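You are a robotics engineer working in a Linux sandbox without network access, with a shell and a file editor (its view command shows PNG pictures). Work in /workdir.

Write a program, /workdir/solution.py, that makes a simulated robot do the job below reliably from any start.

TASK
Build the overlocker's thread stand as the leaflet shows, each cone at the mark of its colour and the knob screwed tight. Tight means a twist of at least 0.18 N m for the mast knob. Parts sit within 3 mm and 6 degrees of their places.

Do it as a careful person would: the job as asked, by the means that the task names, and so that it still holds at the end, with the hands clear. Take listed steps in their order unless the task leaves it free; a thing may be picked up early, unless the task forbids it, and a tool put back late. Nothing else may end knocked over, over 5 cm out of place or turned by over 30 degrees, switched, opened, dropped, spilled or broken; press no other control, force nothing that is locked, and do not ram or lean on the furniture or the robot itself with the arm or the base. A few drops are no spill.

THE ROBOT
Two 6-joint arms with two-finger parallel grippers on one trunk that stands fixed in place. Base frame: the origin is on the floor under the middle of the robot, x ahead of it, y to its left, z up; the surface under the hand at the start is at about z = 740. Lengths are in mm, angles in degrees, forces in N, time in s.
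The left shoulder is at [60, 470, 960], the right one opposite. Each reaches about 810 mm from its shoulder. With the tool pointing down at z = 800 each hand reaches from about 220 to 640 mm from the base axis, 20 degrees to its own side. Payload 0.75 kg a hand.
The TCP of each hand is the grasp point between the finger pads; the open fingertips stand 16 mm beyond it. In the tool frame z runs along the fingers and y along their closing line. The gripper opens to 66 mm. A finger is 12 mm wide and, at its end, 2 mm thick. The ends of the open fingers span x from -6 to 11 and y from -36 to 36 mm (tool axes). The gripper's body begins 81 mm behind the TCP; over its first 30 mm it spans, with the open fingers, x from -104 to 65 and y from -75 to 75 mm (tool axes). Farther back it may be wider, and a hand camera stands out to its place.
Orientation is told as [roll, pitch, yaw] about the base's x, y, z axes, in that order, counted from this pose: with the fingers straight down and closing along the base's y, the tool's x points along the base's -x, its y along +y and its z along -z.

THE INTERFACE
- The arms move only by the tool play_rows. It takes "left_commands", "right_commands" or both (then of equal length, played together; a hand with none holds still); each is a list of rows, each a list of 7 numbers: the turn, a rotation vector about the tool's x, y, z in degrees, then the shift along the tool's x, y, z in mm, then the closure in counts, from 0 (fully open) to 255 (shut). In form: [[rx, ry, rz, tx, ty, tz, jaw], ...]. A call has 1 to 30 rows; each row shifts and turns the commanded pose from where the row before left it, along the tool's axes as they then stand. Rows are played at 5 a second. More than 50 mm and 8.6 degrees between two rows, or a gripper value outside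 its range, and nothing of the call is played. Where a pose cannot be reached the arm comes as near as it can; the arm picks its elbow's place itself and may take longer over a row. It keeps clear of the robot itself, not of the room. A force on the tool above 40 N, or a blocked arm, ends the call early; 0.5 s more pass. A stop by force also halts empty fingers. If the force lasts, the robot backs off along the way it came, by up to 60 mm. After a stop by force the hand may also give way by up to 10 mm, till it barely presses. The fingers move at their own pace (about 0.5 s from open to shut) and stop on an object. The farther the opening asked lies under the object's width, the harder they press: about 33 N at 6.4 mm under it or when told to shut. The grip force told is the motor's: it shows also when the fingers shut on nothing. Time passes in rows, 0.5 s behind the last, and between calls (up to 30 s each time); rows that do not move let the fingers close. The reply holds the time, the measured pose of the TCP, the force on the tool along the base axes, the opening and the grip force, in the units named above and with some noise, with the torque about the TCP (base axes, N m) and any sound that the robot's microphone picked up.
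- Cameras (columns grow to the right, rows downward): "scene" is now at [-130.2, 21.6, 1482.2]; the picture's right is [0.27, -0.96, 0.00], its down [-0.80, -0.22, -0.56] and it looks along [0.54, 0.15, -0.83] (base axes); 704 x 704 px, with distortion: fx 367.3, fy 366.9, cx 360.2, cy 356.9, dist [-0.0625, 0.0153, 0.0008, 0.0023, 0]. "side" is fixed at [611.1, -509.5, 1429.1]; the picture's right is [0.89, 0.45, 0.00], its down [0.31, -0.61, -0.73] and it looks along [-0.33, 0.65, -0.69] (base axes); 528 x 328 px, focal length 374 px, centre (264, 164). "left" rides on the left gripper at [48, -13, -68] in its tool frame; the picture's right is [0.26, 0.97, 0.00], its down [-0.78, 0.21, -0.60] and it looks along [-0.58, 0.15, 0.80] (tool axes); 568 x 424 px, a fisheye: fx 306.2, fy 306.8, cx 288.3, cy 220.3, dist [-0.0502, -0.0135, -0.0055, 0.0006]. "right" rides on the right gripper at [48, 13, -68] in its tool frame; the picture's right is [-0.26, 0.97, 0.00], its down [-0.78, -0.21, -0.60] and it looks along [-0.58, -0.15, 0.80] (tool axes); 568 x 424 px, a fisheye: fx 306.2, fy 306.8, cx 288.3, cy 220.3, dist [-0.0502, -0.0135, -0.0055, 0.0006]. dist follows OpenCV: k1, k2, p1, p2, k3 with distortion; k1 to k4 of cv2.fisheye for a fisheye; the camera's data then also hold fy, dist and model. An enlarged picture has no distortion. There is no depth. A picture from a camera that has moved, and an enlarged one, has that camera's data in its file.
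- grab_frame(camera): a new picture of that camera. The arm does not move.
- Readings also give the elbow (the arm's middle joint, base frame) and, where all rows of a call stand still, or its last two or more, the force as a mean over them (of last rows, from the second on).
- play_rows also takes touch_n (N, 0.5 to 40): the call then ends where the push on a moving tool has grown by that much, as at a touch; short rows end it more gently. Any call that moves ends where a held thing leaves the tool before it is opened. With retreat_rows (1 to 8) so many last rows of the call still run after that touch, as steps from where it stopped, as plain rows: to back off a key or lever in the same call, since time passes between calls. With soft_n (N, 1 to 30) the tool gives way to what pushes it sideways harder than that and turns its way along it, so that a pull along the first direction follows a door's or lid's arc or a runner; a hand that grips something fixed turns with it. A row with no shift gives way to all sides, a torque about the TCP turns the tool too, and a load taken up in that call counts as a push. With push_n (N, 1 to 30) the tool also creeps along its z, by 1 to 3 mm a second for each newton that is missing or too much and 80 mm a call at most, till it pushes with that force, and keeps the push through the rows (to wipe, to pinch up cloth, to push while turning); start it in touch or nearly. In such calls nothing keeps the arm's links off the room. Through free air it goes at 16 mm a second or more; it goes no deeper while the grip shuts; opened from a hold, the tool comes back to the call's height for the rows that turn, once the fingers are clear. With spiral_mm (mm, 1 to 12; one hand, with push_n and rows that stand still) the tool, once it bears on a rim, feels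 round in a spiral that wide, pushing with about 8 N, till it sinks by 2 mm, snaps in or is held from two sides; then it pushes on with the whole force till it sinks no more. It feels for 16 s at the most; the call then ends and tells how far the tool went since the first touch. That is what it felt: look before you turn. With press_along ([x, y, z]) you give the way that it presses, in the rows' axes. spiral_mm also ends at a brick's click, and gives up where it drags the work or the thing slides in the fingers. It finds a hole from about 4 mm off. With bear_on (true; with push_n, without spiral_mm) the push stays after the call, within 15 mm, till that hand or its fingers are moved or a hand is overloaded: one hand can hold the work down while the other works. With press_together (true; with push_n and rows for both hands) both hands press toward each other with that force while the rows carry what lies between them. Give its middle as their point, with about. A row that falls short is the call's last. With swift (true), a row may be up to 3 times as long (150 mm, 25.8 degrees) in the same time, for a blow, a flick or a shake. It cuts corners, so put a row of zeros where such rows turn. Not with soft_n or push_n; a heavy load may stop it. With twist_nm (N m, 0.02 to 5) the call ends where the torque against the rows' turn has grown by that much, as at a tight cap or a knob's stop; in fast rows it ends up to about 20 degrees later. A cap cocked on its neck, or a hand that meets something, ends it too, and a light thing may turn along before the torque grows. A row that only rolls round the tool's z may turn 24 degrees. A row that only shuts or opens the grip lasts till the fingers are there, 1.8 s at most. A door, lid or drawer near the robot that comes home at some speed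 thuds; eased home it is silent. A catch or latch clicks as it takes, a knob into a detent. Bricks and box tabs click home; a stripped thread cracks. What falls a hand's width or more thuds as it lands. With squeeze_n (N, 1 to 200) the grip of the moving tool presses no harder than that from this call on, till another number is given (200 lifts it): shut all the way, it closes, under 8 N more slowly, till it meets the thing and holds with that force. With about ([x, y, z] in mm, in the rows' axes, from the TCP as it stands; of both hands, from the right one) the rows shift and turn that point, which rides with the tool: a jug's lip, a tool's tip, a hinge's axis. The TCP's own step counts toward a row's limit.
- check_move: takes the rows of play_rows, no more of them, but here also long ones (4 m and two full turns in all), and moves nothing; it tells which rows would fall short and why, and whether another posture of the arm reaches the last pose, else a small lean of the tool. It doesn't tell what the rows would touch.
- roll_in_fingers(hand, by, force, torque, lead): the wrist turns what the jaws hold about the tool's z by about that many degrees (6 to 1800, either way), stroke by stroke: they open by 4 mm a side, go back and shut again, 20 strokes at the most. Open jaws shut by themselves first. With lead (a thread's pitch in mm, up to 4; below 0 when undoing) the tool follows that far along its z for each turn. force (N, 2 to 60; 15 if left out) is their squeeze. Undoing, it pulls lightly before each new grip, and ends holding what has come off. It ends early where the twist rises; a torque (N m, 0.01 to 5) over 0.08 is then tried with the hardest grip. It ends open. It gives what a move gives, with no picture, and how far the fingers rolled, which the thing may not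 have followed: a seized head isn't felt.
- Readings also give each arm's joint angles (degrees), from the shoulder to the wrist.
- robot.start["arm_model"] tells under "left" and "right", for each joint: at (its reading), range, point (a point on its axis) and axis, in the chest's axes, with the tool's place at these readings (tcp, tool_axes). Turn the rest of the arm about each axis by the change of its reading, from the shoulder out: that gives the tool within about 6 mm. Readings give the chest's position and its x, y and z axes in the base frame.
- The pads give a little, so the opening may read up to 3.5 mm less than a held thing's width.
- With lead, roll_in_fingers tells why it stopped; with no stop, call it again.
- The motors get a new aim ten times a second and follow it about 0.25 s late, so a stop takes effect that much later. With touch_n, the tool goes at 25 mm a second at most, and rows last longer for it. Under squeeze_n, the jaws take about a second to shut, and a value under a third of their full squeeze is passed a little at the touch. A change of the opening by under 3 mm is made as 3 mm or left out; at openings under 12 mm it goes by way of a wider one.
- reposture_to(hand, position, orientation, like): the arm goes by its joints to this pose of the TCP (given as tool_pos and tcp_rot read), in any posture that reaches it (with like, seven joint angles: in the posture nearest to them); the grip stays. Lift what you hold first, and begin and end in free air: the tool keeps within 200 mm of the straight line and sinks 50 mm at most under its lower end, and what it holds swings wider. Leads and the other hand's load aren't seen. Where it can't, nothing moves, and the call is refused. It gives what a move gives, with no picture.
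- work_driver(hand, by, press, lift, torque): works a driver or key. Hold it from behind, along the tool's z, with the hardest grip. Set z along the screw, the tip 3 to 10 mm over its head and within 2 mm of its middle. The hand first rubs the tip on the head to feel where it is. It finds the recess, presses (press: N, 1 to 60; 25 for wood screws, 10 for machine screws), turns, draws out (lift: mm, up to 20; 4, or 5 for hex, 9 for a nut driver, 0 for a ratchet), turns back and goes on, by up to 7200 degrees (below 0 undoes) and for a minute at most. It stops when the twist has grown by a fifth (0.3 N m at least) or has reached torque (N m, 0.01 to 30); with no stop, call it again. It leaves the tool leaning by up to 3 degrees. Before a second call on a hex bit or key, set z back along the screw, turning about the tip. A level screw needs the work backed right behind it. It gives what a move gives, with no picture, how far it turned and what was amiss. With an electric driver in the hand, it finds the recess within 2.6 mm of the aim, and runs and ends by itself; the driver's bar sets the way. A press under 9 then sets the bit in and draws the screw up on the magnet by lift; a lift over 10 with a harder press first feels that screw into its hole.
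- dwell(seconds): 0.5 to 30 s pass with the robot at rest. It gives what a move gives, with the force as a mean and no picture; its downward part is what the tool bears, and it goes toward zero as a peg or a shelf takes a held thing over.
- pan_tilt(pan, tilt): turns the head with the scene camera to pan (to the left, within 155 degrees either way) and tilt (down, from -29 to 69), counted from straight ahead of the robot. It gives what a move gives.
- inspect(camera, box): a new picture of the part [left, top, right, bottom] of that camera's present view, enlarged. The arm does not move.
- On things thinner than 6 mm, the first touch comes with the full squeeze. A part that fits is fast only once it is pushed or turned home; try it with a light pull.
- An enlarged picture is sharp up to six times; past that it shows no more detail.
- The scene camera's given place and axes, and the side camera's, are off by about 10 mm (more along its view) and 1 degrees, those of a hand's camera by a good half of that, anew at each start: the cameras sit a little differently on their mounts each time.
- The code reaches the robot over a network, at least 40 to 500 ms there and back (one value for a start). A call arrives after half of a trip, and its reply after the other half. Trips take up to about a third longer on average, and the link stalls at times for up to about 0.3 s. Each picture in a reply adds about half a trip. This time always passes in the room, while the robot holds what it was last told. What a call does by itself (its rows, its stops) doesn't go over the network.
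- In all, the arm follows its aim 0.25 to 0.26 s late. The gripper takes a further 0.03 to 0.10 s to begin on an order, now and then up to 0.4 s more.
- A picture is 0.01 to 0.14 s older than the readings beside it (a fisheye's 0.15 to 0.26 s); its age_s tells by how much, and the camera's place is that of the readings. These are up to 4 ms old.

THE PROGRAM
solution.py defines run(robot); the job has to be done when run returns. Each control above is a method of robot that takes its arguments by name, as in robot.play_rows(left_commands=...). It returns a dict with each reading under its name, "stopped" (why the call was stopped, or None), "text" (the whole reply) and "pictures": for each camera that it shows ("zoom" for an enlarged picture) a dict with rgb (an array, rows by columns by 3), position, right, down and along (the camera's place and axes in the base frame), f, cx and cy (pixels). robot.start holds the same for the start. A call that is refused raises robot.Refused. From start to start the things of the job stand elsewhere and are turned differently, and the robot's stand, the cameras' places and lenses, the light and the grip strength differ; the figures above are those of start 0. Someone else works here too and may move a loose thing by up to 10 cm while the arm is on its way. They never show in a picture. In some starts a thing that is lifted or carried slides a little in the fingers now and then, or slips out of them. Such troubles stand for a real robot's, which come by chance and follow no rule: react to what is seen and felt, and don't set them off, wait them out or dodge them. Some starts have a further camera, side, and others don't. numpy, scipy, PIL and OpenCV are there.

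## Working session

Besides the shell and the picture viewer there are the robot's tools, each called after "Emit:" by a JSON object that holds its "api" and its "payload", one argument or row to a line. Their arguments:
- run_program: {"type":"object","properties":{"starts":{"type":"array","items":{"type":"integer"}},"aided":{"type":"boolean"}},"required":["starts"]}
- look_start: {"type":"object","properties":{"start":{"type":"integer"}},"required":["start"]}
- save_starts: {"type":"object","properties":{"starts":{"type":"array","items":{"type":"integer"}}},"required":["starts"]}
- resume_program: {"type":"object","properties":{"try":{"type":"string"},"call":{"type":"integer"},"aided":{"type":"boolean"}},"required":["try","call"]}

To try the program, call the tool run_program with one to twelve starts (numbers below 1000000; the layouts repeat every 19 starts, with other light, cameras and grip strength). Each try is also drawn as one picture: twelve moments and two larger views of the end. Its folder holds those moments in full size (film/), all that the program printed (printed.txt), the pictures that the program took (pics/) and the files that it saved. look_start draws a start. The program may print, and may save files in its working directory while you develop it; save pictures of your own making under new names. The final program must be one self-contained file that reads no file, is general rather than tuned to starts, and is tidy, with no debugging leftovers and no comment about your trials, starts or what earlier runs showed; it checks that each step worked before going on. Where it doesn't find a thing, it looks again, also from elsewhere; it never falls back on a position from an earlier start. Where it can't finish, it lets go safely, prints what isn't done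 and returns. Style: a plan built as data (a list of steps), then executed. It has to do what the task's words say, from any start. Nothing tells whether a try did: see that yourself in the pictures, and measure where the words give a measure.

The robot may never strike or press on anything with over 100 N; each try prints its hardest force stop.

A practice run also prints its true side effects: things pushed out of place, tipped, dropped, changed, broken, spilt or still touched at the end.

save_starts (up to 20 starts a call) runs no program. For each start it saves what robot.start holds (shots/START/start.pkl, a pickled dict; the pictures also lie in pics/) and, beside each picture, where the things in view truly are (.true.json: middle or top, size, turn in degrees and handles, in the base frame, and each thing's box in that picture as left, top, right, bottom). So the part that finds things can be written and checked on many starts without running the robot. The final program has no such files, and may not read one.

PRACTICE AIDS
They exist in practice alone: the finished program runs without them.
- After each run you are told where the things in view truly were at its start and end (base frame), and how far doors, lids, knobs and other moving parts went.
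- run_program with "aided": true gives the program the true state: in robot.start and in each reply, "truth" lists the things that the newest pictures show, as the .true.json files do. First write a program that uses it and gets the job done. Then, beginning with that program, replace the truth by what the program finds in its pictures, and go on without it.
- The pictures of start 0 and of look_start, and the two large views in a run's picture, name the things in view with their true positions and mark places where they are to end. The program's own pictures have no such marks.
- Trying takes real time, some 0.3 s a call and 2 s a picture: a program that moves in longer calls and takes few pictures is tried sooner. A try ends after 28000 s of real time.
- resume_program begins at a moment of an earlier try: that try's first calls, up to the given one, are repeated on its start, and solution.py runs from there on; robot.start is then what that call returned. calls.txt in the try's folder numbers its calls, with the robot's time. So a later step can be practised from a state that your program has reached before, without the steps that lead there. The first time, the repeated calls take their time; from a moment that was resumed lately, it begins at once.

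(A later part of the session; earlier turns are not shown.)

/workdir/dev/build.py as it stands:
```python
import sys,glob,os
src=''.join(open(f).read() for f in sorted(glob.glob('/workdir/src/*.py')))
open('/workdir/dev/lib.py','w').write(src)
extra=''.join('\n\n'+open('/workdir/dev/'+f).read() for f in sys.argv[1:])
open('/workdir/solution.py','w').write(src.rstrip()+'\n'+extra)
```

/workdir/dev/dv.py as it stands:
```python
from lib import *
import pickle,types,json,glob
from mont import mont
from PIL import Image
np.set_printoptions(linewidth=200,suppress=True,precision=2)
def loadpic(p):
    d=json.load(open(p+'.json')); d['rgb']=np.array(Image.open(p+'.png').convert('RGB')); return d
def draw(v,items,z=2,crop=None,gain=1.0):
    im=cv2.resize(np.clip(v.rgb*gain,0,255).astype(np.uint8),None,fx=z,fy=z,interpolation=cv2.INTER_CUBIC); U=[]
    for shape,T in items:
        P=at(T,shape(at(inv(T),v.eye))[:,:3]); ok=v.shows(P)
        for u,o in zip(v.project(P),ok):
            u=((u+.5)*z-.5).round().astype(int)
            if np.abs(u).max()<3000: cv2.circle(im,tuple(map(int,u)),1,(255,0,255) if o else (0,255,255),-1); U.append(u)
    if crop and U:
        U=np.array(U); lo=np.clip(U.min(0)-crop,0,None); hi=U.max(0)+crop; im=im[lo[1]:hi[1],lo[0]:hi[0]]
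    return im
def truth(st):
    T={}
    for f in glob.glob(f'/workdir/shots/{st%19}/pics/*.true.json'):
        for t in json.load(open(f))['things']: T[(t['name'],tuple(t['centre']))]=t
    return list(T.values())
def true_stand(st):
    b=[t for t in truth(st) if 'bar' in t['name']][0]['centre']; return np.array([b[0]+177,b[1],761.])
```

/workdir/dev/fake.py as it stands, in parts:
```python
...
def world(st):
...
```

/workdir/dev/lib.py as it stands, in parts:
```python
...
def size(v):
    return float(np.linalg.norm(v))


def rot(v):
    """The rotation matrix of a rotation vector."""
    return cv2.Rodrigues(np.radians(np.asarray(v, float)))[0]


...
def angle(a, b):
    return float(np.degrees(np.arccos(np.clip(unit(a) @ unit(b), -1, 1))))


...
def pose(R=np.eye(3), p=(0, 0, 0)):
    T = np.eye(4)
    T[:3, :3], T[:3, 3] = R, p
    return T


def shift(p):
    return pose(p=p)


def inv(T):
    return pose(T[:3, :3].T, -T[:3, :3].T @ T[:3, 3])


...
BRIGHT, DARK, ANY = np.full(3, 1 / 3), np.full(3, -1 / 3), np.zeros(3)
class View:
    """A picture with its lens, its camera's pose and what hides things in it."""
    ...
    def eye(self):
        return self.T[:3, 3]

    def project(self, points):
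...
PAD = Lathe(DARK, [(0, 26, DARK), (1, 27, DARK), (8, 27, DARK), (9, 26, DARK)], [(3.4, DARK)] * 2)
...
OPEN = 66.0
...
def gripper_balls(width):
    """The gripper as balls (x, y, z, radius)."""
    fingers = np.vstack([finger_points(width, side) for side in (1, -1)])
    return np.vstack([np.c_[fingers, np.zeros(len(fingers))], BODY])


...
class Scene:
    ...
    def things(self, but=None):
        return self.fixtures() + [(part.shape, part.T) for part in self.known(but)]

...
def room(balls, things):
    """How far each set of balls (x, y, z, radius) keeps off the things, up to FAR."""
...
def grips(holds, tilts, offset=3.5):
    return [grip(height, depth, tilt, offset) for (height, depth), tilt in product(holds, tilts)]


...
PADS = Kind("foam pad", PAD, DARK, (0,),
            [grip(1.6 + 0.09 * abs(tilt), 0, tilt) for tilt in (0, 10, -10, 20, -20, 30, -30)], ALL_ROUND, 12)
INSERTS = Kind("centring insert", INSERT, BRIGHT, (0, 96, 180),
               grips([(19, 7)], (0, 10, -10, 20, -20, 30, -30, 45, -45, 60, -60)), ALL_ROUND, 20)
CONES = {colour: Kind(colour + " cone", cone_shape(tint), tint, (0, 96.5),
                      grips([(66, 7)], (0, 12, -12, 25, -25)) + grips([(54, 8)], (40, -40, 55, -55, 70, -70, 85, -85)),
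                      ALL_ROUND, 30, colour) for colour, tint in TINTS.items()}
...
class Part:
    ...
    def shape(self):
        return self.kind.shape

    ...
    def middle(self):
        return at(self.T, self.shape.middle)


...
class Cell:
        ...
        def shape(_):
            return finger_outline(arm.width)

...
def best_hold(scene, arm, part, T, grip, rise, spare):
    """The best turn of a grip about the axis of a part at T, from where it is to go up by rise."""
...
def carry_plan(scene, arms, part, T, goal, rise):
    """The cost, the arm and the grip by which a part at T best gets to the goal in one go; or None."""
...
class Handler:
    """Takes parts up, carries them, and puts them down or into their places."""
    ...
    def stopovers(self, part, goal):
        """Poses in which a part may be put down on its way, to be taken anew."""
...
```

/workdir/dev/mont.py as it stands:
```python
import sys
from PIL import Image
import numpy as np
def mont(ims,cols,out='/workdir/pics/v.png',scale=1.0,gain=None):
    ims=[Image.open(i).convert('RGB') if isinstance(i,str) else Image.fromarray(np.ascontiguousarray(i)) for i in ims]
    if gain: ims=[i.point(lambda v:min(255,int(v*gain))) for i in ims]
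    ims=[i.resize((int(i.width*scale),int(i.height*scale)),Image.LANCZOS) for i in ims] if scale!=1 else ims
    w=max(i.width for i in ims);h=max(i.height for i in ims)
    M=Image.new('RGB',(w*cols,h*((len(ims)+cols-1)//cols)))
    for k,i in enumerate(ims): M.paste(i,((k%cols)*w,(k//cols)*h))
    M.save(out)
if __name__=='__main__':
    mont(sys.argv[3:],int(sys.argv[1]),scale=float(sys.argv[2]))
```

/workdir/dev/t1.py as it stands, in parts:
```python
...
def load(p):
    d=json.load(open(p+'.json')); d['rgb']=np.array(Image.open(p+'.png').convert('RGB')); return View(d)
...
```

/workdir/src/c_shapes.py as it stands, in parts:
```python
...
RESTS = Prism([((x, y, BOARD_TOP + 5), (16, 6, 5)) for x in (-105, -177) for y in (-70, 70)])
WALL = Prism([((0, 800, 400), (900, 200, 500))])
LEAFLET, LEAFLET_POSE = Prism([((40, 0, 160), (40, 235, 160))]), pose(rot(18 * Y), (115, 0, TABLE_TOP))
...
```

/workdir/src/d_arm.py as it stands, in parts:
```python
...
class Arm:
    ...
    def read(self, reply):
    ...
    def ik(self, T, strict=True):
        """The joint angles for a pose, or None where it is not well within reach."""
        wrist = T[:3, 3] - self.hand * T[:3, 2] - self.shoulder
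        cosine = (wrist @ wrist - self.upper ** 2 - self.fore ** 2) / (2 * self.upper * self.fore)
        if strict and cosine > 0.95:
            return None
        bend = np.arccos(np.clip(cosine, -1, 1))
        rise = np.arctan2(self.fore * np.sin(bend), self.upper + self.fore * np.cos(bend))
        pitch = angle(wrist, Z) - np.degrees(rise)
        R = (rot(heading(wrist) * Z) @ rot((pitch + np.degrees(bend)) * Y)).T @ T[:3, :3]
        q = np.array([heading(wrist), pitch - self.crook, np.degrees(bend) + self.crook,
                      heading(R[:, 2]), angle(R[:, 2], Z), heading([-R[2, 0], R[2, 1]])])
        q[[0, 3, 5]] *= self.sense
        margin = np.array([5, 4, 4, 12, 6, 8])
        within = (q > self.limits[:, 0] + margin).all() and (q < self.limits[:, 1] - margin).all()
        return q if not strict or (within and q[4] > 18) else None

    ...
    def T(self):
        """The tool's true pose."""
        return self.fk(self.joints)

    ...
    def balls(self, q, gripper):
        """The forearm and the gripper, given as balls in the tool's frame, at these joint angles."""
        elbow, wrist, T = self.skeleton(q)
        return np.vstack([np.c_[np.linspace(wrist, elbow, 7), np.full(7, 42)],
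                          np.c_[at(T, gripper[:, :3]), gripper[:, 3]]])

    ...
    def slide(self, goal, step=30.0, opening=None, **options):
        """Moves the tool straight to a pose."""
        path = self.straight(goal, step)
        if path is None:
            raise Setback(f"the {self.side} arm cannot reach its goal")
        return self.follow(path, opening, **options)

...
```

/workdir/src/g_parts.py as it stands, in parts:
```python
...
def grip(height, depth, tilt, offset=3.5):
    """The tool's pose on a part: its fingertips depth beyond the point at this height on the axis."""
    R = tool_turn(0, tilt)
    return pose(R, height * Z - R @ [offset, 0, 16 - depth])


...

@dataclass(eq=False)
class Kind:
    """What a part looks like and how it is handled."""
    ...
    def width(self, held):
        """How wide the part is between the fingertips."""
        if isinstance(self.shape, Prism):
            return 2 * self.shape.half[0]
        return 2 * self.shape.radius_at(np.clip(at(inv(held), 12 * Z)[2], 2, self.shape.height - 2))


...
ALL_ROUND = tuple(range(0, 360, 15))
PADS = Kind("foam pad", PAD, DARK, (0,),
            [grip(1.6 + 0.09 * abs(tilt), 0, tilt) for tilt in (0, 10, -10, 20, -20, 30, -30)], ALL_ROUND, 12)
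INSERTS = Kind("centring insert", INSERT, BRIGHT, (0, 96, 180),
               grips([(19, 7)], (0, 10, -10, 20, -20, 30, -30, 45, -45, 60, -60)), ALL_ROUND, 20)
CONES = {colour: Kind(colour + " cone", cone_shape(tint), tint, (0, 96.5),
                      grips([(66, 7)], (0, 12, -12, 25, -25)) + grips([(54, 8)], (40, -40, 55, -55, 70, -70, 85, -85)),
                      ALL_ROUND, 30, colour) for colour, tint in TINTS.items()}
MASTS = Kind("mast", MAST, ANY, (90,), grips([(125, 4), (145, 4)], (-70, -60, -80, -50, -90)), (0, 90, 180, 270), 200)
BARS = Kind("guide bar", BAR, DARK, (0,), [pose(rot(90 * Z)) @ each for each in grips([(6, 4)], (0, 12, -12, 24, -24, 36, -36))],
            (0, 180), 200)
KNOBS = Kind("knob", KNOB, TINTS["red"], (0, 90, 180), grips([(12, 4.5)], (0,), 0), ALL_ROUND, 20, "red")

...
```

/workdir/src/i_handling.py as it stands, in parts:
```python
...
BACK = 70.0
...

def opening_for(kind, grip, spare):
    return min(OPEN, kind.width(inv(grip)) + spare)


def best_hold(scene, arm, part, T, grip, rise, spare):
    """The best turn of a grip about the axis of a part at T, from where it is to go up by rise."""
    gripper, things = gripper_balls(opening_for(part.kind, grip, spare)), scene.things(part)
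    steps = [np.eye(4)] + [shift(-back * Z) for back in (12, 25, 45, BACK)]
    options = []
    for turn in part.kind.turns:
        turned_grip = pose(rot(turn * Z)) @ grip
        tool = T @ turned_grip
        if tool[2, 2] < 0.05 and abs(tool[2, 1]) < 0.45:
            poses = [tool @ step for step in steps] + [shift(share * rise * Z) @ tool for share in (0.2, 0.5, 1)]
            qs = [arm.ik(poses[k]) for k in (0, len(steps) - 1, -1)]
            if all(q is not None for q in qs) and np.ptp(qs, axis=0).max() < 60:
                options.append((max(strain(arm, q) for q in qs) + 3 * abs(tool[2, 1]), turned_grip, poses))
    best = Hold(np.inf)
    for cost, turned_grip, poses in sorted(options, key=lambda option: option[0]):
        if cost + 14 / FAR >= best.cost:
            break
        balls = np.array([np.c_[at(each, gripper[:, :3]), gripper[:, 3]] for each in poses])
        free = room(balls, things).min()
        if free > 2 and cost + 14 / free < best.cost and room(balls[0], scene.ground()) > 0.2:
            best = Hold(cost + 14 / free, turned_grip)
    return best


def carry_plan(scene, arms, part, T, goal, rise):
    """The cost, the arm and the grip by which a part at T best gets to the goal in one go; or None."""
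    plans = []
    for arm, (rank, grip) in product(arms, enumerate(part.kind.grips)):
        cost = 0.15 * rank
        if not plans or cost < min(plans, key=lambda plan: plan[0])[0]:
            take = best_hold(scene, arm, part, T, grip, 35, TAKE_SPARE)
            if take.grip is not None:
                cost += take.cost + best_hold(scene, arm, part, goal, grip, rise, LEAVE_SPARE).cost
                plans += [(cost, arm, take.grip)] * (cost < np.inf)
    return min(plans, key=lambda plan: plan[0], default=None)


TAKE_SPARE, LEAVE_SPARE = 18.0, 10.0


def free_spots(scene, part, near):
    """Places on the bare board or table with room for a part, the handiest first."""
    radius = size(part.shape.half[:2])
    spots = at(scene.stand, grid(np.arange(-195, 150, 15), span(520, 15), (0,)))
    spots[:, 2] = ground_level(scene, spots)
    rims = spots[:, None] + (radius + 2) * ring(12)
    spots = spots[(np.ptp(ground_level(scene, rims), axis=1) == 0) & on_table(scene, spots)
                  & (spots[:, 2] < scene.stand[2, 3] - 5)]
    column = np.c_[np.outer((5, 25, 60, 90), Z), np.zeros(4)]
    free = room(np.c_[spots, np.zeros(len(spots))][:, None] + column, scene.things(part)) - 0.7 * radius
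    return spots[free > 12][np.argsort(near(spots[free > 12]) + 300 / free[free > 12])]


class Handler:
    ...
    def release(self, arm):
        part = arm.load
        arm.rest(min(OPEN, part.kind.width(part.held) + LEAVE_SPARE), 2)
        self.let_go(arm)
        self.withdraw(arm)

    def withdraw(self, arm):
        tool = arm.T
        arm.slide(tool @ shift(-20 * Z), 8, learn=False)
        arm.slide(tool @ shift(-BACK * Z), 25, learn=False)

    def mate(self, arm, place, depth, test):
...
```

View /workdir/start0/pics/000_scene.png

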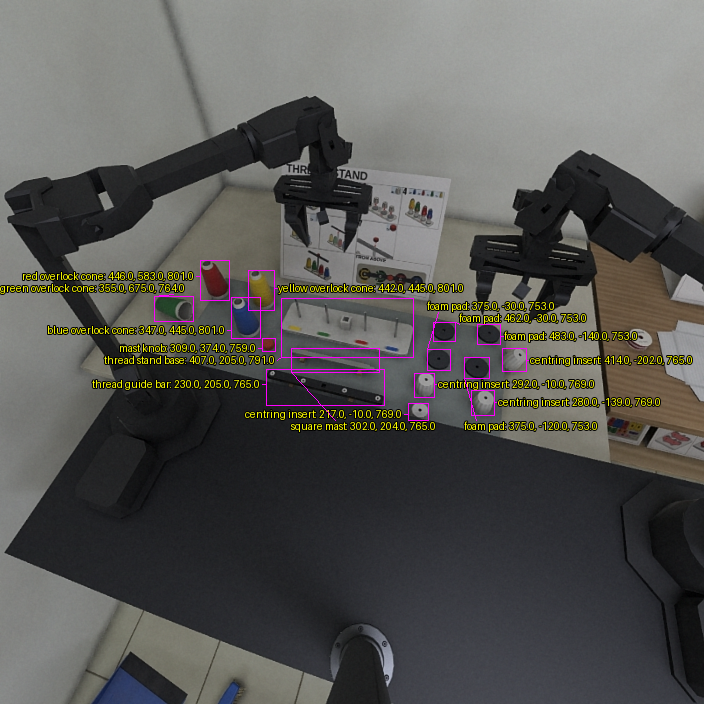

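```bash
cd /workdir; python3 - <<'E'
p='src/i_handling.py'; s=open(p).read()
s=s.replace("""                plans += [(cost, arm, take.grip)] * (cost < np.inf)
""","""                if cost < np.inf:
                    plans.append((cost, arm, take.grip))
""")
open(p,'w').write(s)
E
cd dev; python3 build.py explore6.py; (timeout 550 python3 fake.py 0 1 2 3 4 5 6 7 8 9 > /tmp/f1.txt 2>&1 &  timeout 550 python3 fake.py 10 11 12 13 14 15 16 17 18 > /tmp/f2.txt 2>&1; wait); cat /tmp/f1.txt /tmp/f2.txt
```

```text
0 F:l10(2) F:l20(3) F:l30(4) F:r30(3) C:l10(3) C:l0(2) C:l30(4) C:r30(3) Y:l0(1) G:FAIL R:l0(1) B:l0(1) M:l50(4) G:l0(5) K:l0(3) 11
1 F:r10(1)l0(1) F:r0(1)l0(2) F:r0(2)l0(1) F:r30(2) C:l0(2) C:l30(4) C:l30(3) C:r30(3) Y:l0(1) G:l0(1) R:l0(1) B:l12(2) M:l60(5) G:l0(3) K:l0(5) 20
2 F:l10(2) F:l20(3) F:l30(5) F:r30(3) C:l0(2) C:l30(4) C:l20(3) C:r30(3) Y:l0(1) G:FAIL R:l0(1) B:l0(1) M:l50(4) G:l0(5) K:l0(5) 11
3 F:l0(1) F:l0(2) F:l10(2) F:l30(3) C:l0(2) C:l10(3) C:l10(3) C:l0(2) Y:l0(1) G:l0(1) R:FAIL B:l0(1) M:l50(5) G:l12(6) K:l0(3) 15
4 F:r10(2)l0(2) F:r0(2)l0(2) F:r0(2)l0(2) F:r30(2) C:l10(2) C:l20(3) C:l30(3) C:r30(3) Y:l0(1) G:l0(1) R:l0(1) B:l12(2) M:l60(5) G:l0(3) K:l0(4) 20
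5 F:l10(2) F:l20(3) F:r0(1)l0(2) F:r30(2) C:l10(3) C:l0(2) C:l10(3) C:r30(4) Y:l0(1) G:l0(1) R:l0(1) B:l0(1) M:l50(4) G:l0(5) K:l0(3) 15
6 F:l0(1) F:l0(2) F:l10(2) F:r30(4)l0(2) C:l0(2) C:l10(3) C:l0(2) C:l10(2) Y:l0(1) G:l0(1) R:l70(7) B:l0(1) M:l50(5) G:l12(6) K:l0(4) 16
7 F:l20(3) F:l30(5) F:r30(6) F:r20(1) C:l0(2) C:l20(3) C:r30(4) C:r20(3) Y:l0(1) G:l0(1) R:l0(1) B:l12(2) M:l50(4) G:l0(5) K:l0(5) 9
8 F:l20(3) F:r10(2)l0(2) F:l30(6) F:r0(2)l0(2) C:l0(2) C:l0(2) C:l10(2) C:l20(2) Y:l0(1) G:l0(1) R:FAIL B:l0(1) M:l60(5) G:l12(3) K:l0(3) 13
9 F:l10(2) F:l30(6) F:r0(2)l10(2) F:r30(3) C:l10(2) C:l45(7) C:r60(7) C:r30(4) Y:l0(1) G:FAIL R:l12(1) B:l25(3) M:l70(5) G:l24(3) K:FAIL 9
10 F:l30(4) F:r0(2)l0(2) F:r20(3) F:r10(1) C:l10(3) C:r10(2)l0(2) C:r20(3) C:r10(2) Y:l12(1) G:l0(1) R:l70(5) B:l12(2) M:l60(5) G:l0(6) K:l0(4) 19
11 F:l0(1) F:l10(2) F:l20(3) F:r0(1)l0(1) C:l0(2) C:l10(3) C:l10(3) C:l10(2) Y:l0(1) G:l0(1) R:l0(1) B:l0(1) M:l50(5) G:l12(6) K:l0(4) 18
12 F:l10(2) F:l30(5) F:l30(6) F:r30(2) C:l0(2) C:l10(2) C:l30(4) C:r30(3) Y:l0(1) G:FAIL R:FAIL B:l0(1) M:l50(4) G:l0(5) K:l0(6) 9
13 F:l0(1) F:FAIL F:r10(2)l10(2) F:r20(2)l10(2) C:l0(2) C:l0(2) C:l0(2) C:l10(2) Y:l0(1) G:FAIL R:l0(1) B:l0(1) M:l50(5) G:l12(3) K:l0(3) 21
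14 F:l20(5) F:r0(1)l0(2) F:r30(5)l0(2) F:r30(2) C:l10(2) C:l20(5) C:l30(3) C:r30(3) Y:l0(1) G:l0(1) R:FAIL B:l12(2) M:l60(5) G:l0(3) K:l0(4) 13
15 F:l0(1) F:l10(3) F:r0(1)l0(1) F:r30(3) C:l10(3) C:l0(2) C:l10(2) C:r30(3) Y:l0(1) G:l0(1) R:l0(1) B:l0(1) M:l50(4) G:l0(5) K:l0(3) 15
16 F:l0(1) F:l20(3) F:l20(3) F:r30(2) C:l10(3) C:l30(4) C:l30(4) C:r30(3) Y:l0(1) G:l0(1) R:l0(1) B:l0(1) M:l50(4) G:l0(5) K:l0(5) 13
17 F:l0(1) F:l10(2) F:r0(2)l10(2) F:FAIL C:l0(2) C:l0(2) C:l10(2) C:l45(4) Y:l0(1) G:l0(1) R:l0(1) B:l0(1) M:l50(5) G:l12(3) K:l0(3) 17
18 F:l0(1) F:l20(3) F:l20(4) F:r30(6) C:l10(3) C:l0(2) C:l10(3) C:l10(2) Y:l0(1) G:l0(1) R:l0(1) B:l0(1) M:l50(5) G:l12(6) K:l0(5) 12
```

```bash
cd /workdir/dev; python3 - <<'E'
from dv import *
for st in range(19):
    S=true_stand(st)
    for t in truth(st):
        if t['tilt']>60 and 'mast' not in t['name']: print(st,S[:2],t)
print(truth(9))
E
```

```text
0 [407. 205.] {'name': 'green overlock cone', 'centre': [355.0, 675.0, 764.0], 'size': [57.0, 57.0, 105.0], 'yaw': 173.0, 'tilt': 96, 'foot_top_z': [723.0, 805.0], 'box': [494, 153, 531, 199]}
2 [407. 205.] {'name': 'green overlock cone', 'centre': [276.0, 676.0, 763.0], 'size': [57.0, 57.0, 105.0], 'yaw': -12.0, 'tilt': 96, 'foot_top_z': [718.0, 809.0], 'box': [523, 137, 556, 176]}
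3 [407. 305.] {'name': 'red overlock cone', 'centre': [554.0, 764.0, 763.0], 'size': [57.0, 57.0, 105.0], 'yaw': -33.0, 'tilt': 96, 'foot_top_z': [718.0, 809.0], 'box': [468, 221, 498, 268]}
6 [407. 305.] {'name': 'red overlock cone', 'centre': [593.0, 655.0, 764.0], 'size': [57.0, 57.0, 105.0], 'yaw': 108.0, 'tilt': 96, 'foot_top_z': [718.0, 810.0], 'box': [412, 274, 430, 301]}
8 [457. 255.] {'name': 'red overlock cone', 'centre': [573.0, 732.0, 763.0], 'size': [57.0, 57.0, 105.0], 'yaw': -15.0, 'tilt': 96, 'foot_top_z': [718.0, 809.0]}
9 [507. 155.] {'name': 'green overlock cone', 'centre': [510.0, 637.0, 763.0], 'size': [57.0, 57.0, 105.0], 'yaw': -8.0, 'tilt': 96, 'foot_top_z': [723.0, 804.0], 'box': [495, 235, 528, 264]}
10 [407. 105.] {'name': 'red overlock cone', 'centre': [588.0, 466.0, 764.0], 'size': [57.0, 57.0, 105.0], 'yaw': -29.0, 'tilt': 96, 'foot_top_z': [728.0, 800.0], 'box': [447, 266, 463, 289]}
12 [407. 205.] {'name': 'green overlock cone', 'centre': [325.0, 677.0, 763.0], 'size': [57.0, 57.0, 105.0], 'yaw': 30.0, 'tilt': 96, 'foot_top_z': [723.0, 804.0], 'box': [519, 159, 557, 195]}
12 [407. 205.] {'name': 'red overlock cone', 'centre': [468.0, 686.0, 763.0], 'size': [57.0, 57.0, 105.0], 'yaw': -170.0, 'tilt': 96, 'foot_top_z': [723.0, 804.0], 'box': [489, 222, 528, 251]}
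13 [457. 305.] {'name': 'green overlock cone', 'centre': [375.0, 777.0, 763.0], 'size': [57.0, 57.0, 105.0], 'yaw': -160.0, 'tilt': 96, 'foot_top_z': [723.0, 804.0], 'box': [531, 179, 563, 213]}
14 [457. 155.] {'name': 'red overlock cone', 'centre': [513.0, 639.0, 763.0], 'size': [57.0, 57.0, 105.0], 'yaw': 171.0, 'tilt': 96, 'foot_top_z': [723.0, 804.0], 'box': [484, 259, 518, 289]}
[{'name': 'foam pad', 'centre': [392.0, -13.0, 753.0], 'size': [54.0, 54.0, 9.0], 'yaw': -67.0, 'tilt': 0, 'foot_top_z': [749.0, 758.0], 'box': [147, 72, 199, 124]}, {'name': 'centring insert', 'centre': [386.0, -223.0, 769.0], 'size': [43.0, 43.0, 40.0], 'yaw': -84.0, 'tilt': 0, 'foot_top_z': [749.0, 789.0], 'box': [18, 68, 62, 118]}, {'name': 'yellow overlock cone', 'centre': [542.0, 395.0, 801.0], 'size': [57.0, 57.0, 105.0], 'yaw': -90.0, 'tilt': 0, 'foot_top_z': [749.0, 854.0]}, {'name': 'foam pad', 'centre': [507.0, -155.0, 753.0], 'size': [54.0, 54.0, 9.0], 'yaw': 100.0, 'tilt': 0, 'foot_top_z': [749.0, 758.0], 'box': [63, 150, 97, 183]}, {'name': 'centring insert', 'centre': [492.0, -254.0, 765.0], 'size': [43.0, 43.0, 40.0], 'yaw': 104.0, 'tilt': 15, 'foot_top_z': [739.0, 791.0], 'box': [16, 139, 49, 178]}, {'name': 'green overlock cone', 'centre': [510.0, 637.0, 763.0], 'size': [57.0, 57.0, 105.0], 'yaw': -8.0, 'tilt': 96, 'foot_top_z': [723.0, 804.0], 'box': [495, 235, 528, 264]}, {'name': 'foam pad', 'centre': [475.0, -80.0, 753.0], 'size': [54.0, 54.0, 9.0], 'yaw': -90.0, 'tilt': 0, 'foot_top_z': [749.0, 758.0], 'box': [101, 132, 142, 170]}, {'name': 'centring insert', 'centre': [317.0, -60.0, 769.0], 'size': [43.0, 43.0, 40.0], 'yaw': -90.0, 'tilt': 0, 'foot_top_z': [749.0, 789.0], 'box': [111, 13, 168, 60]}, {'name': 'red overlock cone', 'centre': [591.0, 498.0, 801.0], 'size':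 [57.0, 57.0, 105.0], 'yaw': 19.0, 'tilt': 0, 'foot_top_z': [749.0, 854.0]}, {'name': 'foam pad', 'centre': [580.0, -249.0, 750.0], 'size': [54.0, 54.0, 9.0], 'yaw': -12.0, 'tilt': 13, 'foot_top_z': [739.0, 762.0], 'box': [36, 188, 47, 195]}, {'name': 'centring insert', 'centre': [376.0, -154.0, 769.0], 'size': [43.0, 43.0, 40.0], 'yaw': -170.0, 'tilt': 0, 'foot_top_z': [749.0, 789.0], 'box': [49, 60, 97, 109]}, {'name': 'blue overlock cone', 'centre': [443.0, 462.0, 801.0], 'size': [57.0, 57.0, 105.0], 'yaw': 104.0, 'tilt': 0, 'foot_top_z': [749.0, 854.0], 'box': [466, 189, 517, 254]}, {'name': 'square mast', 'centre': [402.0, 154.0, 765.0], 'size': [12.0, 12.0, 213.0], 'yaw': 177.0, 'tilt': 90, 'foot_top_z': [759.0, 771.0], 'box': [219, 114, 398, 160]}, {'name': 'thread guide bar', 'centre': [330.0, 155.0, 765.0], 'size': [270.0, 20.0, 12.0], 'yaw': -90.0, 'tilt': 0, 'foot_top_z': [759.0, 771.0], 'box': [199, 43, 441, 119]}, {'name': 'mast knob', 'centre': [395.0, 332.0, 759.0], 'size': [30.0, 30.0, 20.0], 'yaw': 139.0, 'tilt': 0, 'foot_top_z': [749.0, 769.0], 'box': [427, 149, 451, 175]}, {'name': 'thread stand board', 'centre': [442.0, 155.0, 749.0], 'size': [780.0, 320.0, 19.0], 'yaw': -90.0, 'tilt': 0, 'foot_top_z': [740.0, 759.0], 'box': [4, 6, 546, 254]}]
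```

```bash
cd /workdir/dev; cat > t10.py <<'E'
from fake import *
c=world(0); sc=c.scene; h=Handler(c); L=c.arms[0]
part=[p for p in sc.parts if p.kind is CONES['green']][0]
print(part.T)
goal=sc.stand@shift((0,48,9))
for g in part.kind.grips:
    print(round(angle(g[:3,2],-Z)), g[0,2].round(2), best_hold(sc,L,part,part.T,g,35,18).cost, best_hold(sc,L,part,goal,g,75,10).cost)
for via in h.stopovers(part,goal):
    print(via[:3,3],via[:3,2],[ (p[0] if p else None) for p in (carry_plan(sc,[L],part,part.T,via,35),carry_plan(sc,[L],part,via,goal,75))])
E
python3 t10.py
```

```text
[[ -0.02  -0.98   0.17 345.94]
 [ -0.11   0.17   0.98 623.63]
 [ -0.99   0.    -0.11 769.89]
 [  0.     0.     0.     1.  ]]
0 0.0 inf 0.5833252446195767
12 0.21 inf 0.6000000478212235
12 -0.21 inf 0.5820161413195696
25 0.42 inf 1.1029027054336307
25 -0.42 inf 0.59065442653641
40 0.64 inf 1.5709858496808289
40 -0.64 inf 0.7854268711237198
55 0.82 inf 2.092378737070595
55 -0.82 inf 1.5207560279803922
70 0.94 inf 2.6118698007817263
70 -0.94 inf inf
85 1.0 inf 5.0743657465228615
85 -1.0 1.3710525319089455 inf
```

```bash
cd /workdir; python3 - <<'E'
p='src/i_handling.py'; s=open(p).read()
s=s.replace("""    column = np.c_[np.outer((5, 25, 60, 90), Z), np.zeros(4)]
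    free = room(np.c_[spots, np.zeros(len(spots))][:, None] + column, scene.things(part)) - 0.7 * radius
""","""    column = np.c_[np.outer((5, 25, 60, 90), Z), np.full(4, radius)]
    free = room(np.c_[spots, np.zeros(len(spots))][:, None] + column, scene.things(part))
""")
s=s.replace("    radius = size(part.shape.half[:2])\n","    radius = part.shape.half.max()\n")
open(p,'w').write(s)
E
cd dev; python3 build.py explore6.py; cat >> t10.py <<'E'
print(L.limits, L.upper,L.fore,L.hand,L.shoulder)
for g in part.kind.grips[-6:]:
  for turn in part.kind.turns:
    tool=part.T@pose(rot(turn*Z))@g
    if tool[2,2]<0.05 and abs(tool[2,1])<0.1:
        q=L.ik(tool,strict=False); b=L.balls(q,gripper_balls(66))
        print(round(angle(g[:3,2],-Z)),turn,q.round(),L.ik(tool) is not None,[round(room(b,[t])) for t in sc.things(part)][:9])
E
python3 t10.py
```

```text
[[ -0.02  -0.98   0.17 345.94]
 [ -0.11   0.17   0.98 623.63]
 [ -0.99   0.    -0.11 769.89]
 [  0.     0.     0.     1.  ]]
0 0.0 inf 0.5833252446195767
12 0.21 inf 0.6000000478212235
12 -0.21 inf 0.5820161413195696
25 0.42 inf 1.1029027054336307
25 -0.42 inf 0.59065442653641
40 0.64 inf 1.5709858496808289
40 -0.64 inf 0.7854268711237198
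55 0.82 inf 2.092378737070595
55 -0.82 inf 1.5207560279803922
70 0.94 inf 2.6118698007817263
70 -0.94 inf inf
85 1.0 inf 5.0743657465228615
85 -1.0 1.3710525319089455 inf
[362. 675. 740.] [0. 0. 1.] [None, np.float64(0.9340878434967947)]
[405.15 704.31 769.89] [-0.82 -0.56 -0.11] [np.float64(5.678938163382396), np.float64(8.109864908395314)]
[332. 705. 740.] [0. 0. 1.] [None, np.float64(1.190596826509695)]
[371.46 739.11 769.89] [-0.75 -0.65 -0.11] [np.float64(5.6118114502550185), np.float64(8.372674902223054)]
[317. 660. 740.] [0. 0. 1.] [None, np.float64(0.9351569547969185)]
[358.94 691.02 769.89] [-0.8  -0.59 -0.11] [np.float64(6.272860303203342), np.float64(8.598274825187024)]
[392. 705. 740.] [0. 0. 1.] [None, np.float64(1.1867046935207926)]
[434.57 735.15 769.89] [-0.81 -0.57 -0.11] [np.float64(4.899580593669132), np.float64(8.049519131560922)]
[287. 690. 740.] [0. 0. 1.] [None, np.float64(0.9580031969023639)]
[324.45 726.31 769.89] [-0.71 -0.69 -0.11] [np.float64(6.332735836344876), np.float64(10.14067323115446)]
[242. 705. 740.] [0. 0. 1.] [None, np.float64(1.20802622800562)]
[273.93 746.25 769.89] [-0.61 -0.79 -0.11] [np.float64(7.14446506294393), None]
[257. 660. 740.] [0. 0. 1.] [None, np.float64(0.9646023348415371)]
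[294.54 696.22 769.89] [-0.71 -0.69 -0.11] [np.float64(7.321126669273997), None]
[272. 540. 749.] [0. 0. 1.] [None, np.float64(0.9877052124798076)]
[321.53 556.38 778.89] [-0.94 -0.31 -0.11] [np.float64(7.6186808014629355), np.float64(14.955014761308236)]
[[-175.  175.]
 [-104.   70.]
 [   2.  178.]
 [-175.  175.]
 [-105.  126.]
 [-175.  175.]] 305.8084531205768 300.0019499936625 199.71084096763502 [ 60.  469.9 960.2]
55 0 [-47.  46.  89.  21.  83.  23.] True [40, 40, -52, 40, 40, 40, 40, 40, 40]
55 180 [ -47.   44.   90.   21.   82. -157.] True [40, 40, -46, 40, 40, 40, 40, 40, 40]
70 0 [-44.  37. 100.  17.  66.  26.] True [40, 40, -37, 40, 40, 40, 40, 40, 40]
70 180 [ -43.   36.  101.   17.   66. -153.] True [40, 40, -2, 40, 40, 40, 40, 40, 40]
85 0 [-40.  29. 110.  10.  50.  34.] True [40, 40, -14, 40, 40, 40, 40, 40, 40]
85 180 [ -39.   28.  112.   10.   49. -146.] True [40, 40, 40, 40, 40, 40, 40, 40, 40]
```

```bash
cd /workdir/dev; cat > t11.py <<'E'
from dv import *
ims=[]
for st in (0,9,13,10):
    v=View(pickle.load(open(f'../shots/{st}/start.pkl','rb'))['pictures']['scene']); S=true_stand(st)
    im=np.clip(v.rgb*150/np.median(v.rgb),0,255).astype(np.uint8).copy()
    for pts,col in (([(x,600,-21) for x in range(-400,400,15)],(255,0,0)),([(x,650,-21) for x in range(-400,400,15)],(0,255,0)),([(x,700,-21) for x in range(-400,400,15)],(0,0,255))):
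        for u in v.project(np.array(pts)+S): cv2.circle(im,tuple(map(int,u)),1,col,-1)
    ims.append(cv2.resize(im[60:460,0:400],None,fx=1.3,fy=1.3))
mont(ims,2)
E
python3 t11.py
```

```text
(no output)
```

View /workdir/pics/v.png

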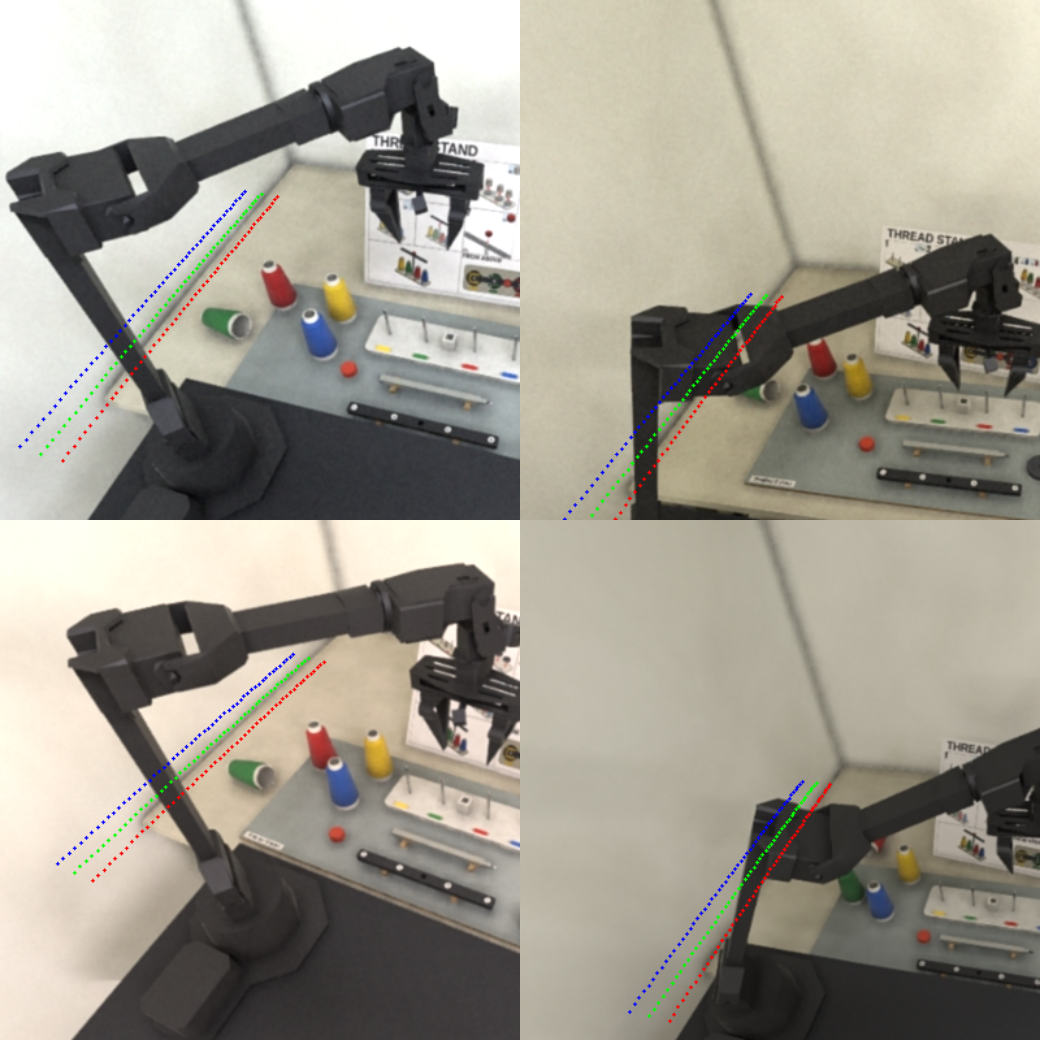

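```bash
cd /workdir; sed -i 's/WALL = Prism(\[((0, 800, 400), (900, 200, 500))\])/WALL = Prism([((0, 835, 400), (900, 200, 500))])/' src/c_shapes.py; cd dev; python3 build.py explore6.py; cat > t10.py <<'E'
from fake import *
for st in (13,17):
  c=world(st); sc=c.scene; h=Handler(c)
  for part in sc.parts:
    if part.kind is INSERTS: print('ins',part.middle.round())
    if part.kind is PADS:
        print(st,part.middle.round(),angle(part.T[:3,2],Z).__round__(),[[round(min(99,best_hold(sc,a,part,part.T,g,35,18).cost)) for g in part.kind.grips] for a in c.arms])
E
python3 t10.py
```

```text
13 [560.  42. 751.] 15 [[99, 99, 99, 99, 99, 99, 99], [99, 99, 99, 99, 99, 99, 99]]
13 [539. -52. 754.] 0 [[99, 99, 99, 99, 99, 99, 99], [99, 99, 99, 0, 1, 1, 1]]
13 [425.  70. 754.] 0 [[0, 0, 1, 1, 1, 1, 1], [99, 99, 99, 1, 2, 1, 2]]
13 [430. -86. 753.] 20 [[99, 99, 99, 99, 99, 99, 99], [1, 1, 0, 1, 0, 1, 1]]
ins [311. -77. 769.]
ins [342.   5. 769.]
ins [267.  90. 769.]
ins [267.   5. 769.]
17 [512.  70. 754.] 0 [[99, 1, 1, 0, 1, 1, 1], [99, 99, 99, 99, 99, 99, 99]]
17 [568. -35. 750.] 12 [[99, 99, 99, 99, 99, 99, 99], [99, 99, 99, 99, 99, 99, 99]]
17 [418.  87. 754.] 0 [[0, 1, 1, 1, 1, 1, 1], [99, 99, 99, 99, 3, 1, 2]]
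17 [475. -91. 752.] 17 [[99, 99, 99, 99, 99, 99, 99], [1, 1, 0, 1, 1, 2, 1]]
ins [322. 131. 769.]
ins [345. -23. 769.]
ins [ 347. -102.  765.]
ins [267.   5. 769.]
```

```bash
cd /workdir; python3 - <<'E'
import re
p='src/d_arm.py'; s=open(p).read()
s=s.replace("cosine > 0.95","cosine > 0.975"); open(p,'w').write(s)
p='src/g_parts.py'; s=open(p).read()
s=s.replace("""PADS = Kind("foam pad", PAD, DARK, (0,),
            [grip(1.6 + 0.09 * abs(tilt), 0, tilt) for tilt in (0, 10, -10, 20, -20, 30, -30)], ALL_ROUND, 12)""",
"""PADS = Kind("foam pad", PAD, DARK, (0,), [grip(1.6 + 0.08 * abs(tilt), 0, tilt) for tilt in both(10, 20, 30, 40, 50)],
            ALL_ROUND, 12)""")
s=s.replace("""@dataclass(eq=False)
class Kind:""","""def both(*tilts):
    return [0] + [sign * tilt for tilt in tilts for sign in (1, -1)]


@dataclass(eq=False)
class Kind:""")
s=s.replace("grips([(19, 7)], (0, 10, -10, 20, -20, 30, -30, 45, -45, 60, -60))","grips([(19, 7)], both(10, 20, 30, 45, 60))")
s=s.replace("grips([(66, 7)], (0, 12, -12, 25, -25)) + grips([(54, 8)], (40, -40, 55, -55, 70, -70, 85, -85))","grips([(66, 7)], both(12, 25)) + grips([(54, 8)], both(40, 55, 70, 85)[1:])")
s=s.replace("grips([(6, 4)], (0, 12, -12, 24, -24, 36, -36))","grips([(6, 4)], both(12, 24, 36))")
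s=s.replace("grips([(12, 4.5)], (0,), 0)","grips([(12, 8)], (0,), 0)")
open(p,'w').write(s)
p='src/i_handling.py'; s=open(p).read()
s=s.replace("""def best_hold(scene, arm, part, T, grip, rise, spare):
    \"\"\"The best turn of a grip about the axis of a part at T, from where it is to go up by rise.\"\"\"
    gripper, things = gripper_balls(opening_for(part.kind, grip, spare)), scene.things(part)
    steps = [np.eye(4)] + [shift(-back * Z) for back in (12, 25, 45, BACK)]
""","""def best_hold(scene, arm, part, T, grip, rise, taking):
    \"\"\"The best turn of a grip about the axis of a part at T, from where it is to go up by rise.\"\"\"
    gripper, things = gripper_balls(opening_for(part.kind, grip, taking)), scene.things(part)
    steps = [shift(-back * Z) for back in (0, 12, 24, 45, BACK)[:5 if taking else 3]]
""")
s=s.replace("""def opening_for(kind, grip, spare):
    return min(OPEN, kind.width(inv(grip)) + spare)""","""def opening_for(kind, grip, taking):
    return min(OPEN, kind.width(inv(grip)) + (18 if taking else 10))""")
s=s.replace("TAKE_SPARE, LEAVE_SPARE = 18.0, 10.0\n\n\n","")
s=s.replace("min(OPEN, part.kind.width(part.held) + LEAVE_SPARE)","opening_for(part.kind, inv(part.held), False)")
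s=s.replace("TAKE_SPARE","True").replace("LEAVE_SPARE","False")
s=s.replace("""        arm.slide(tool @ shift(-20 * Z), 8, learn=False)
        arm.slide(tool @ shift(-BACK * Z), 25, learn=False)
""","""        for back, step in ((20, 8), (45, 25), (BACK, 25)):
            if arm.ik(tool @ shift(-back * Z)) is not None:
                arm.slide(tool @ shift(-back * Z), step, learn=False)
""")
open(p,'w').write(s)
E
cd dev; python3 build.py explore6.py; (timeout 550 python3 fake.py 0 2 3 8 9 12 13 14 17 > /tmp/f1.txt 2>&1 &  timeout 550 python3 det.py 1 3 9 10 12 13 > /tmp/f2.txt 2>&1; wait); cat /tmp/f1.txt /tmp/f2.txt
```

```text
0 F:l10(2) F:l20(3) F:l30(4) F:r30(3) C:l10(3) C:l0(2) C:l30(4) C:r30(3) Y:l0(1) G:l85(5)l40(8) R:l0(1) B:l0(1) M:l50(4) G:l0(5) K:l0(3) 20
2 F:l10(2) F:l20(3) F:l30(5) F:r30(3) C:l0(2) C:l30(4) C:l20(3) C:r30(3) Y:l0(1) G:l85(5)l40(9) R:l0(1) B:l0(1) M:l50(4) G:l0(5) K:l0(6) 20
3 F:l0(1) F:l0(2) F:l10(2) F:l30(3) C:l0(2) C:l10(3) C:l10(3) C:l0(2) Y:l0(1) G:l0(1) R:l85(6)l0(1) B:l0(1) M:l50(5) G:l12(6) K:l0(4) 18
8 F:l20(3) F:r10(2)l0(2) F:l30(6) F:r50(7) C:l0(2) C:l0(2) C:l10(2) C:l20(2) Y:l0(1) G:l0(1) R:l85(5)l40(8) B:l0(1) M:l50(5) G:l12(3) K:l0(3) 22
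9 F:l10(2) F:l30(5) F:r0(1)l10(2) F:r30(3) C:l10(2) C:l45(7) C:r60(7) C:r30(4) Y:l0(1) G:l85(8)l0(1) R:l12(1) B:l25(3) M:l70(5) G:l24(3) K:l0(8) 19
12 F:l10(2) F:l30(5) F:l30(6) F:r30(2) C:l0(2) C:l10(2) C:l30(4) C:r30(3) Y:l0(1) G:l85(6)l0(1) R:l85(7)l0(1) B:l0(1) M:l50(4) G:l0(5) K:l0(7) 20
13 F:l0(1) F:l50(5)l10(2) F:r10(2)l10(2) F:l40(4) C:l0(2) C:l0(2) C:l0(2) C:l10(2) Y:l0(1) G:l85(5)l0(1) R:l0(1) B:l0(1) M:l50(5) G:l12(3) K:l0(3) 26
14 F:l20(5) F:r0(1)l0(2) F:r30(5)l0(2) F:r30(2) C:l10(2) C:l20(5) C:l30(3) C:r30(3) Y:l0(1) G:l0(1) R:l85(6)l55(9) B:l12(2) M:l60(5) G:l0(2) K:l0(3) 22
17 F:l0(1) F:l10(2) F:r0(2)l10(2) F:r40(4)l10(2) C:l0(2) C:l0(2) C:l10(2) C:l45(4) Y:l0(1) G:l0(1) R:l0(1) B:l0(1) M:l50(5) G:l12(3) K:l0(3) 21
```

```bash
cd /workdir/dev; export OMP_NUM_THREADS=1 OPENBLAS_NUM_THREADS=1; (timeout 500 python3 -u det.py 1 3 > /tmp/f1.txt 2>&1 &  timeout 500 python3 -u det.py 9 12 > /tmp/f2.txt 2>&1; wait); cat /tmp/f1.txt /tmp/f2.txt
```

```text
 BAD 1 1 centring insert 0.81 53 [-52. 480.  -0.] 96 455
 BAD 1 3 foam pad 0.94 63 [-2.  4.  4.] 0 467
 BAD 1 4 foam pad 0.91 64 [-4.  9.  8.] 1 463
 BAD 1 5 knob 0.81 26 [ 1. -2.  4.] 90 405
 BAD 1 10 foam pad 0.82 65 [ 34. 586.  -1.] 32 328
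 BAD 1 15 foam pad 0.91 65 [-5.  5.  5.] 2 460
 BAD 1 17 centring insert 0.83 35 [107.   2.  12.] 97 362
1 15 blu6/1.8/0.84 cen3/1.1/0.91 cen10/0.8/0.93 cen3/2.2/0.93 cen7/0.8/0.93 foa2/1.1/1.00 foa7/0.8/0.99 foa7/0.7/0.99 foa3/0.7/0.99 gre1/1.1/0.90 gui5/1.0/0.86 kno6/1.7/0.98 mas5/1.6/0.92 red2/2.2/0.86 yel5/1.6/0.90 [0.9, 0.5, 0.8, 0.8, 0.2, 0.2, 1.2, 2.4, 2.9]
 BAD 3 1 mast 0.84 105 [205.  -6. -10.] 0 321
 BAD 3 5 mast 0.8 116 [254. -23. -19.] 180 340
 BAD 3 8 mast 0.82 89 [155.  43.   5.] 180 397
 BAD 3 17 mast 0.82 132 [259.  -2. -19.] 180 518
3 15 blu3/2.1/0.90 cen3/1.5/0.97 cen9/1.1/0.95 cen4/1.0/0.93 cen11/0.9/0.95 foa3/1.5/0.99 foa10/0.9/0.99 foa3/2.0/1.00 foa8/1.0/1.00 gre2/1.2/0.89 gui2/0.9/0.89 kno9/1.2/0.99 mas6/1.8/0.94 red1/1.5/0.90 yel5/1.8/0.88 [0.7, 0.3, 0.7, 0.6, 0.2, 0.2, 1.1, 2.2, 2.7]
 BAD 9 1 mast 0.81 117 [238. -52. -19.] 180 386
 BAD 9 4 centring insert 0.88 34 [-95. 190. -10.] 96 412
 BAD 9 6 knob 0.8 20 [  66. -220.   19.] 87 285
 BAD 9 8 mast 0.83 131 [249.  37. -19.] 0 443
 BAD 9 15 centring insert 0.93 95 [-4.  3.  3.] 1 384
 BAD 9 18 mast 0.83 100 [ 3.  8. -0.] 0 453
9 15 blu1/1.0/0.88 cen7/0.7/0.93 cen4/1.0/0.93 cen2/2.2/0.95 cen1/2.5/0.98 foa9/0.9/0.99 foa9/0.9/1.00 foa6/1.0/1.00 foa3/1.7/0.98 gre2/2.5/0.88 gui7/0.7/0.83 kno6/1.5/0.98 mas6/1.5/0.94 red2/2.2/0.85 yel3/1.7/0.90 [0.9, 0.3, 0.9, 0.9, 0.2, 0.2, 1.3, 2.3, 2.8]
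 BAD 12 1 knob 0.89 19 [ 137. -291.   18.] 90 272
 BAD 12 1 centring insert 0.9 30 [108. 112.  13.] 96 273
 BAD 12 1 mast 0.85 117 [241.  36. -19.] 180 342
 BAD 12 6 mast 0.8 132 [242. -69. -19.] 0 419
 BAD 12 8 mast 0.84 85 [156. -40.   4.] 13 354
 BAD 12 13 foam pad 0.99 67 [-2.  1.  6.] 4 376
 BAD 12 18 mast 0.82 105 [-87. -27.  -0.] 180 439
12 14 blu5/2.0/0.90 cen8/0.9/0.93 cen2/1.5/0.96 cen5/1.0/0.93 cen2/2.0/0.96 foa6/1.0/0.99 foa8/0.9/0.99 foa5/1.1/1.00 foa3/1.3/0.97 gre3/1.6/0.86 gui2/0.9/0.86 kno6/1.7/0.93 mas6/1.7/0.91 red3/1.5/0.88 [0.8, 0.3, 0.7, 0.5, 0.2, 0.2, 1.1, 2.1, 2.7]
```

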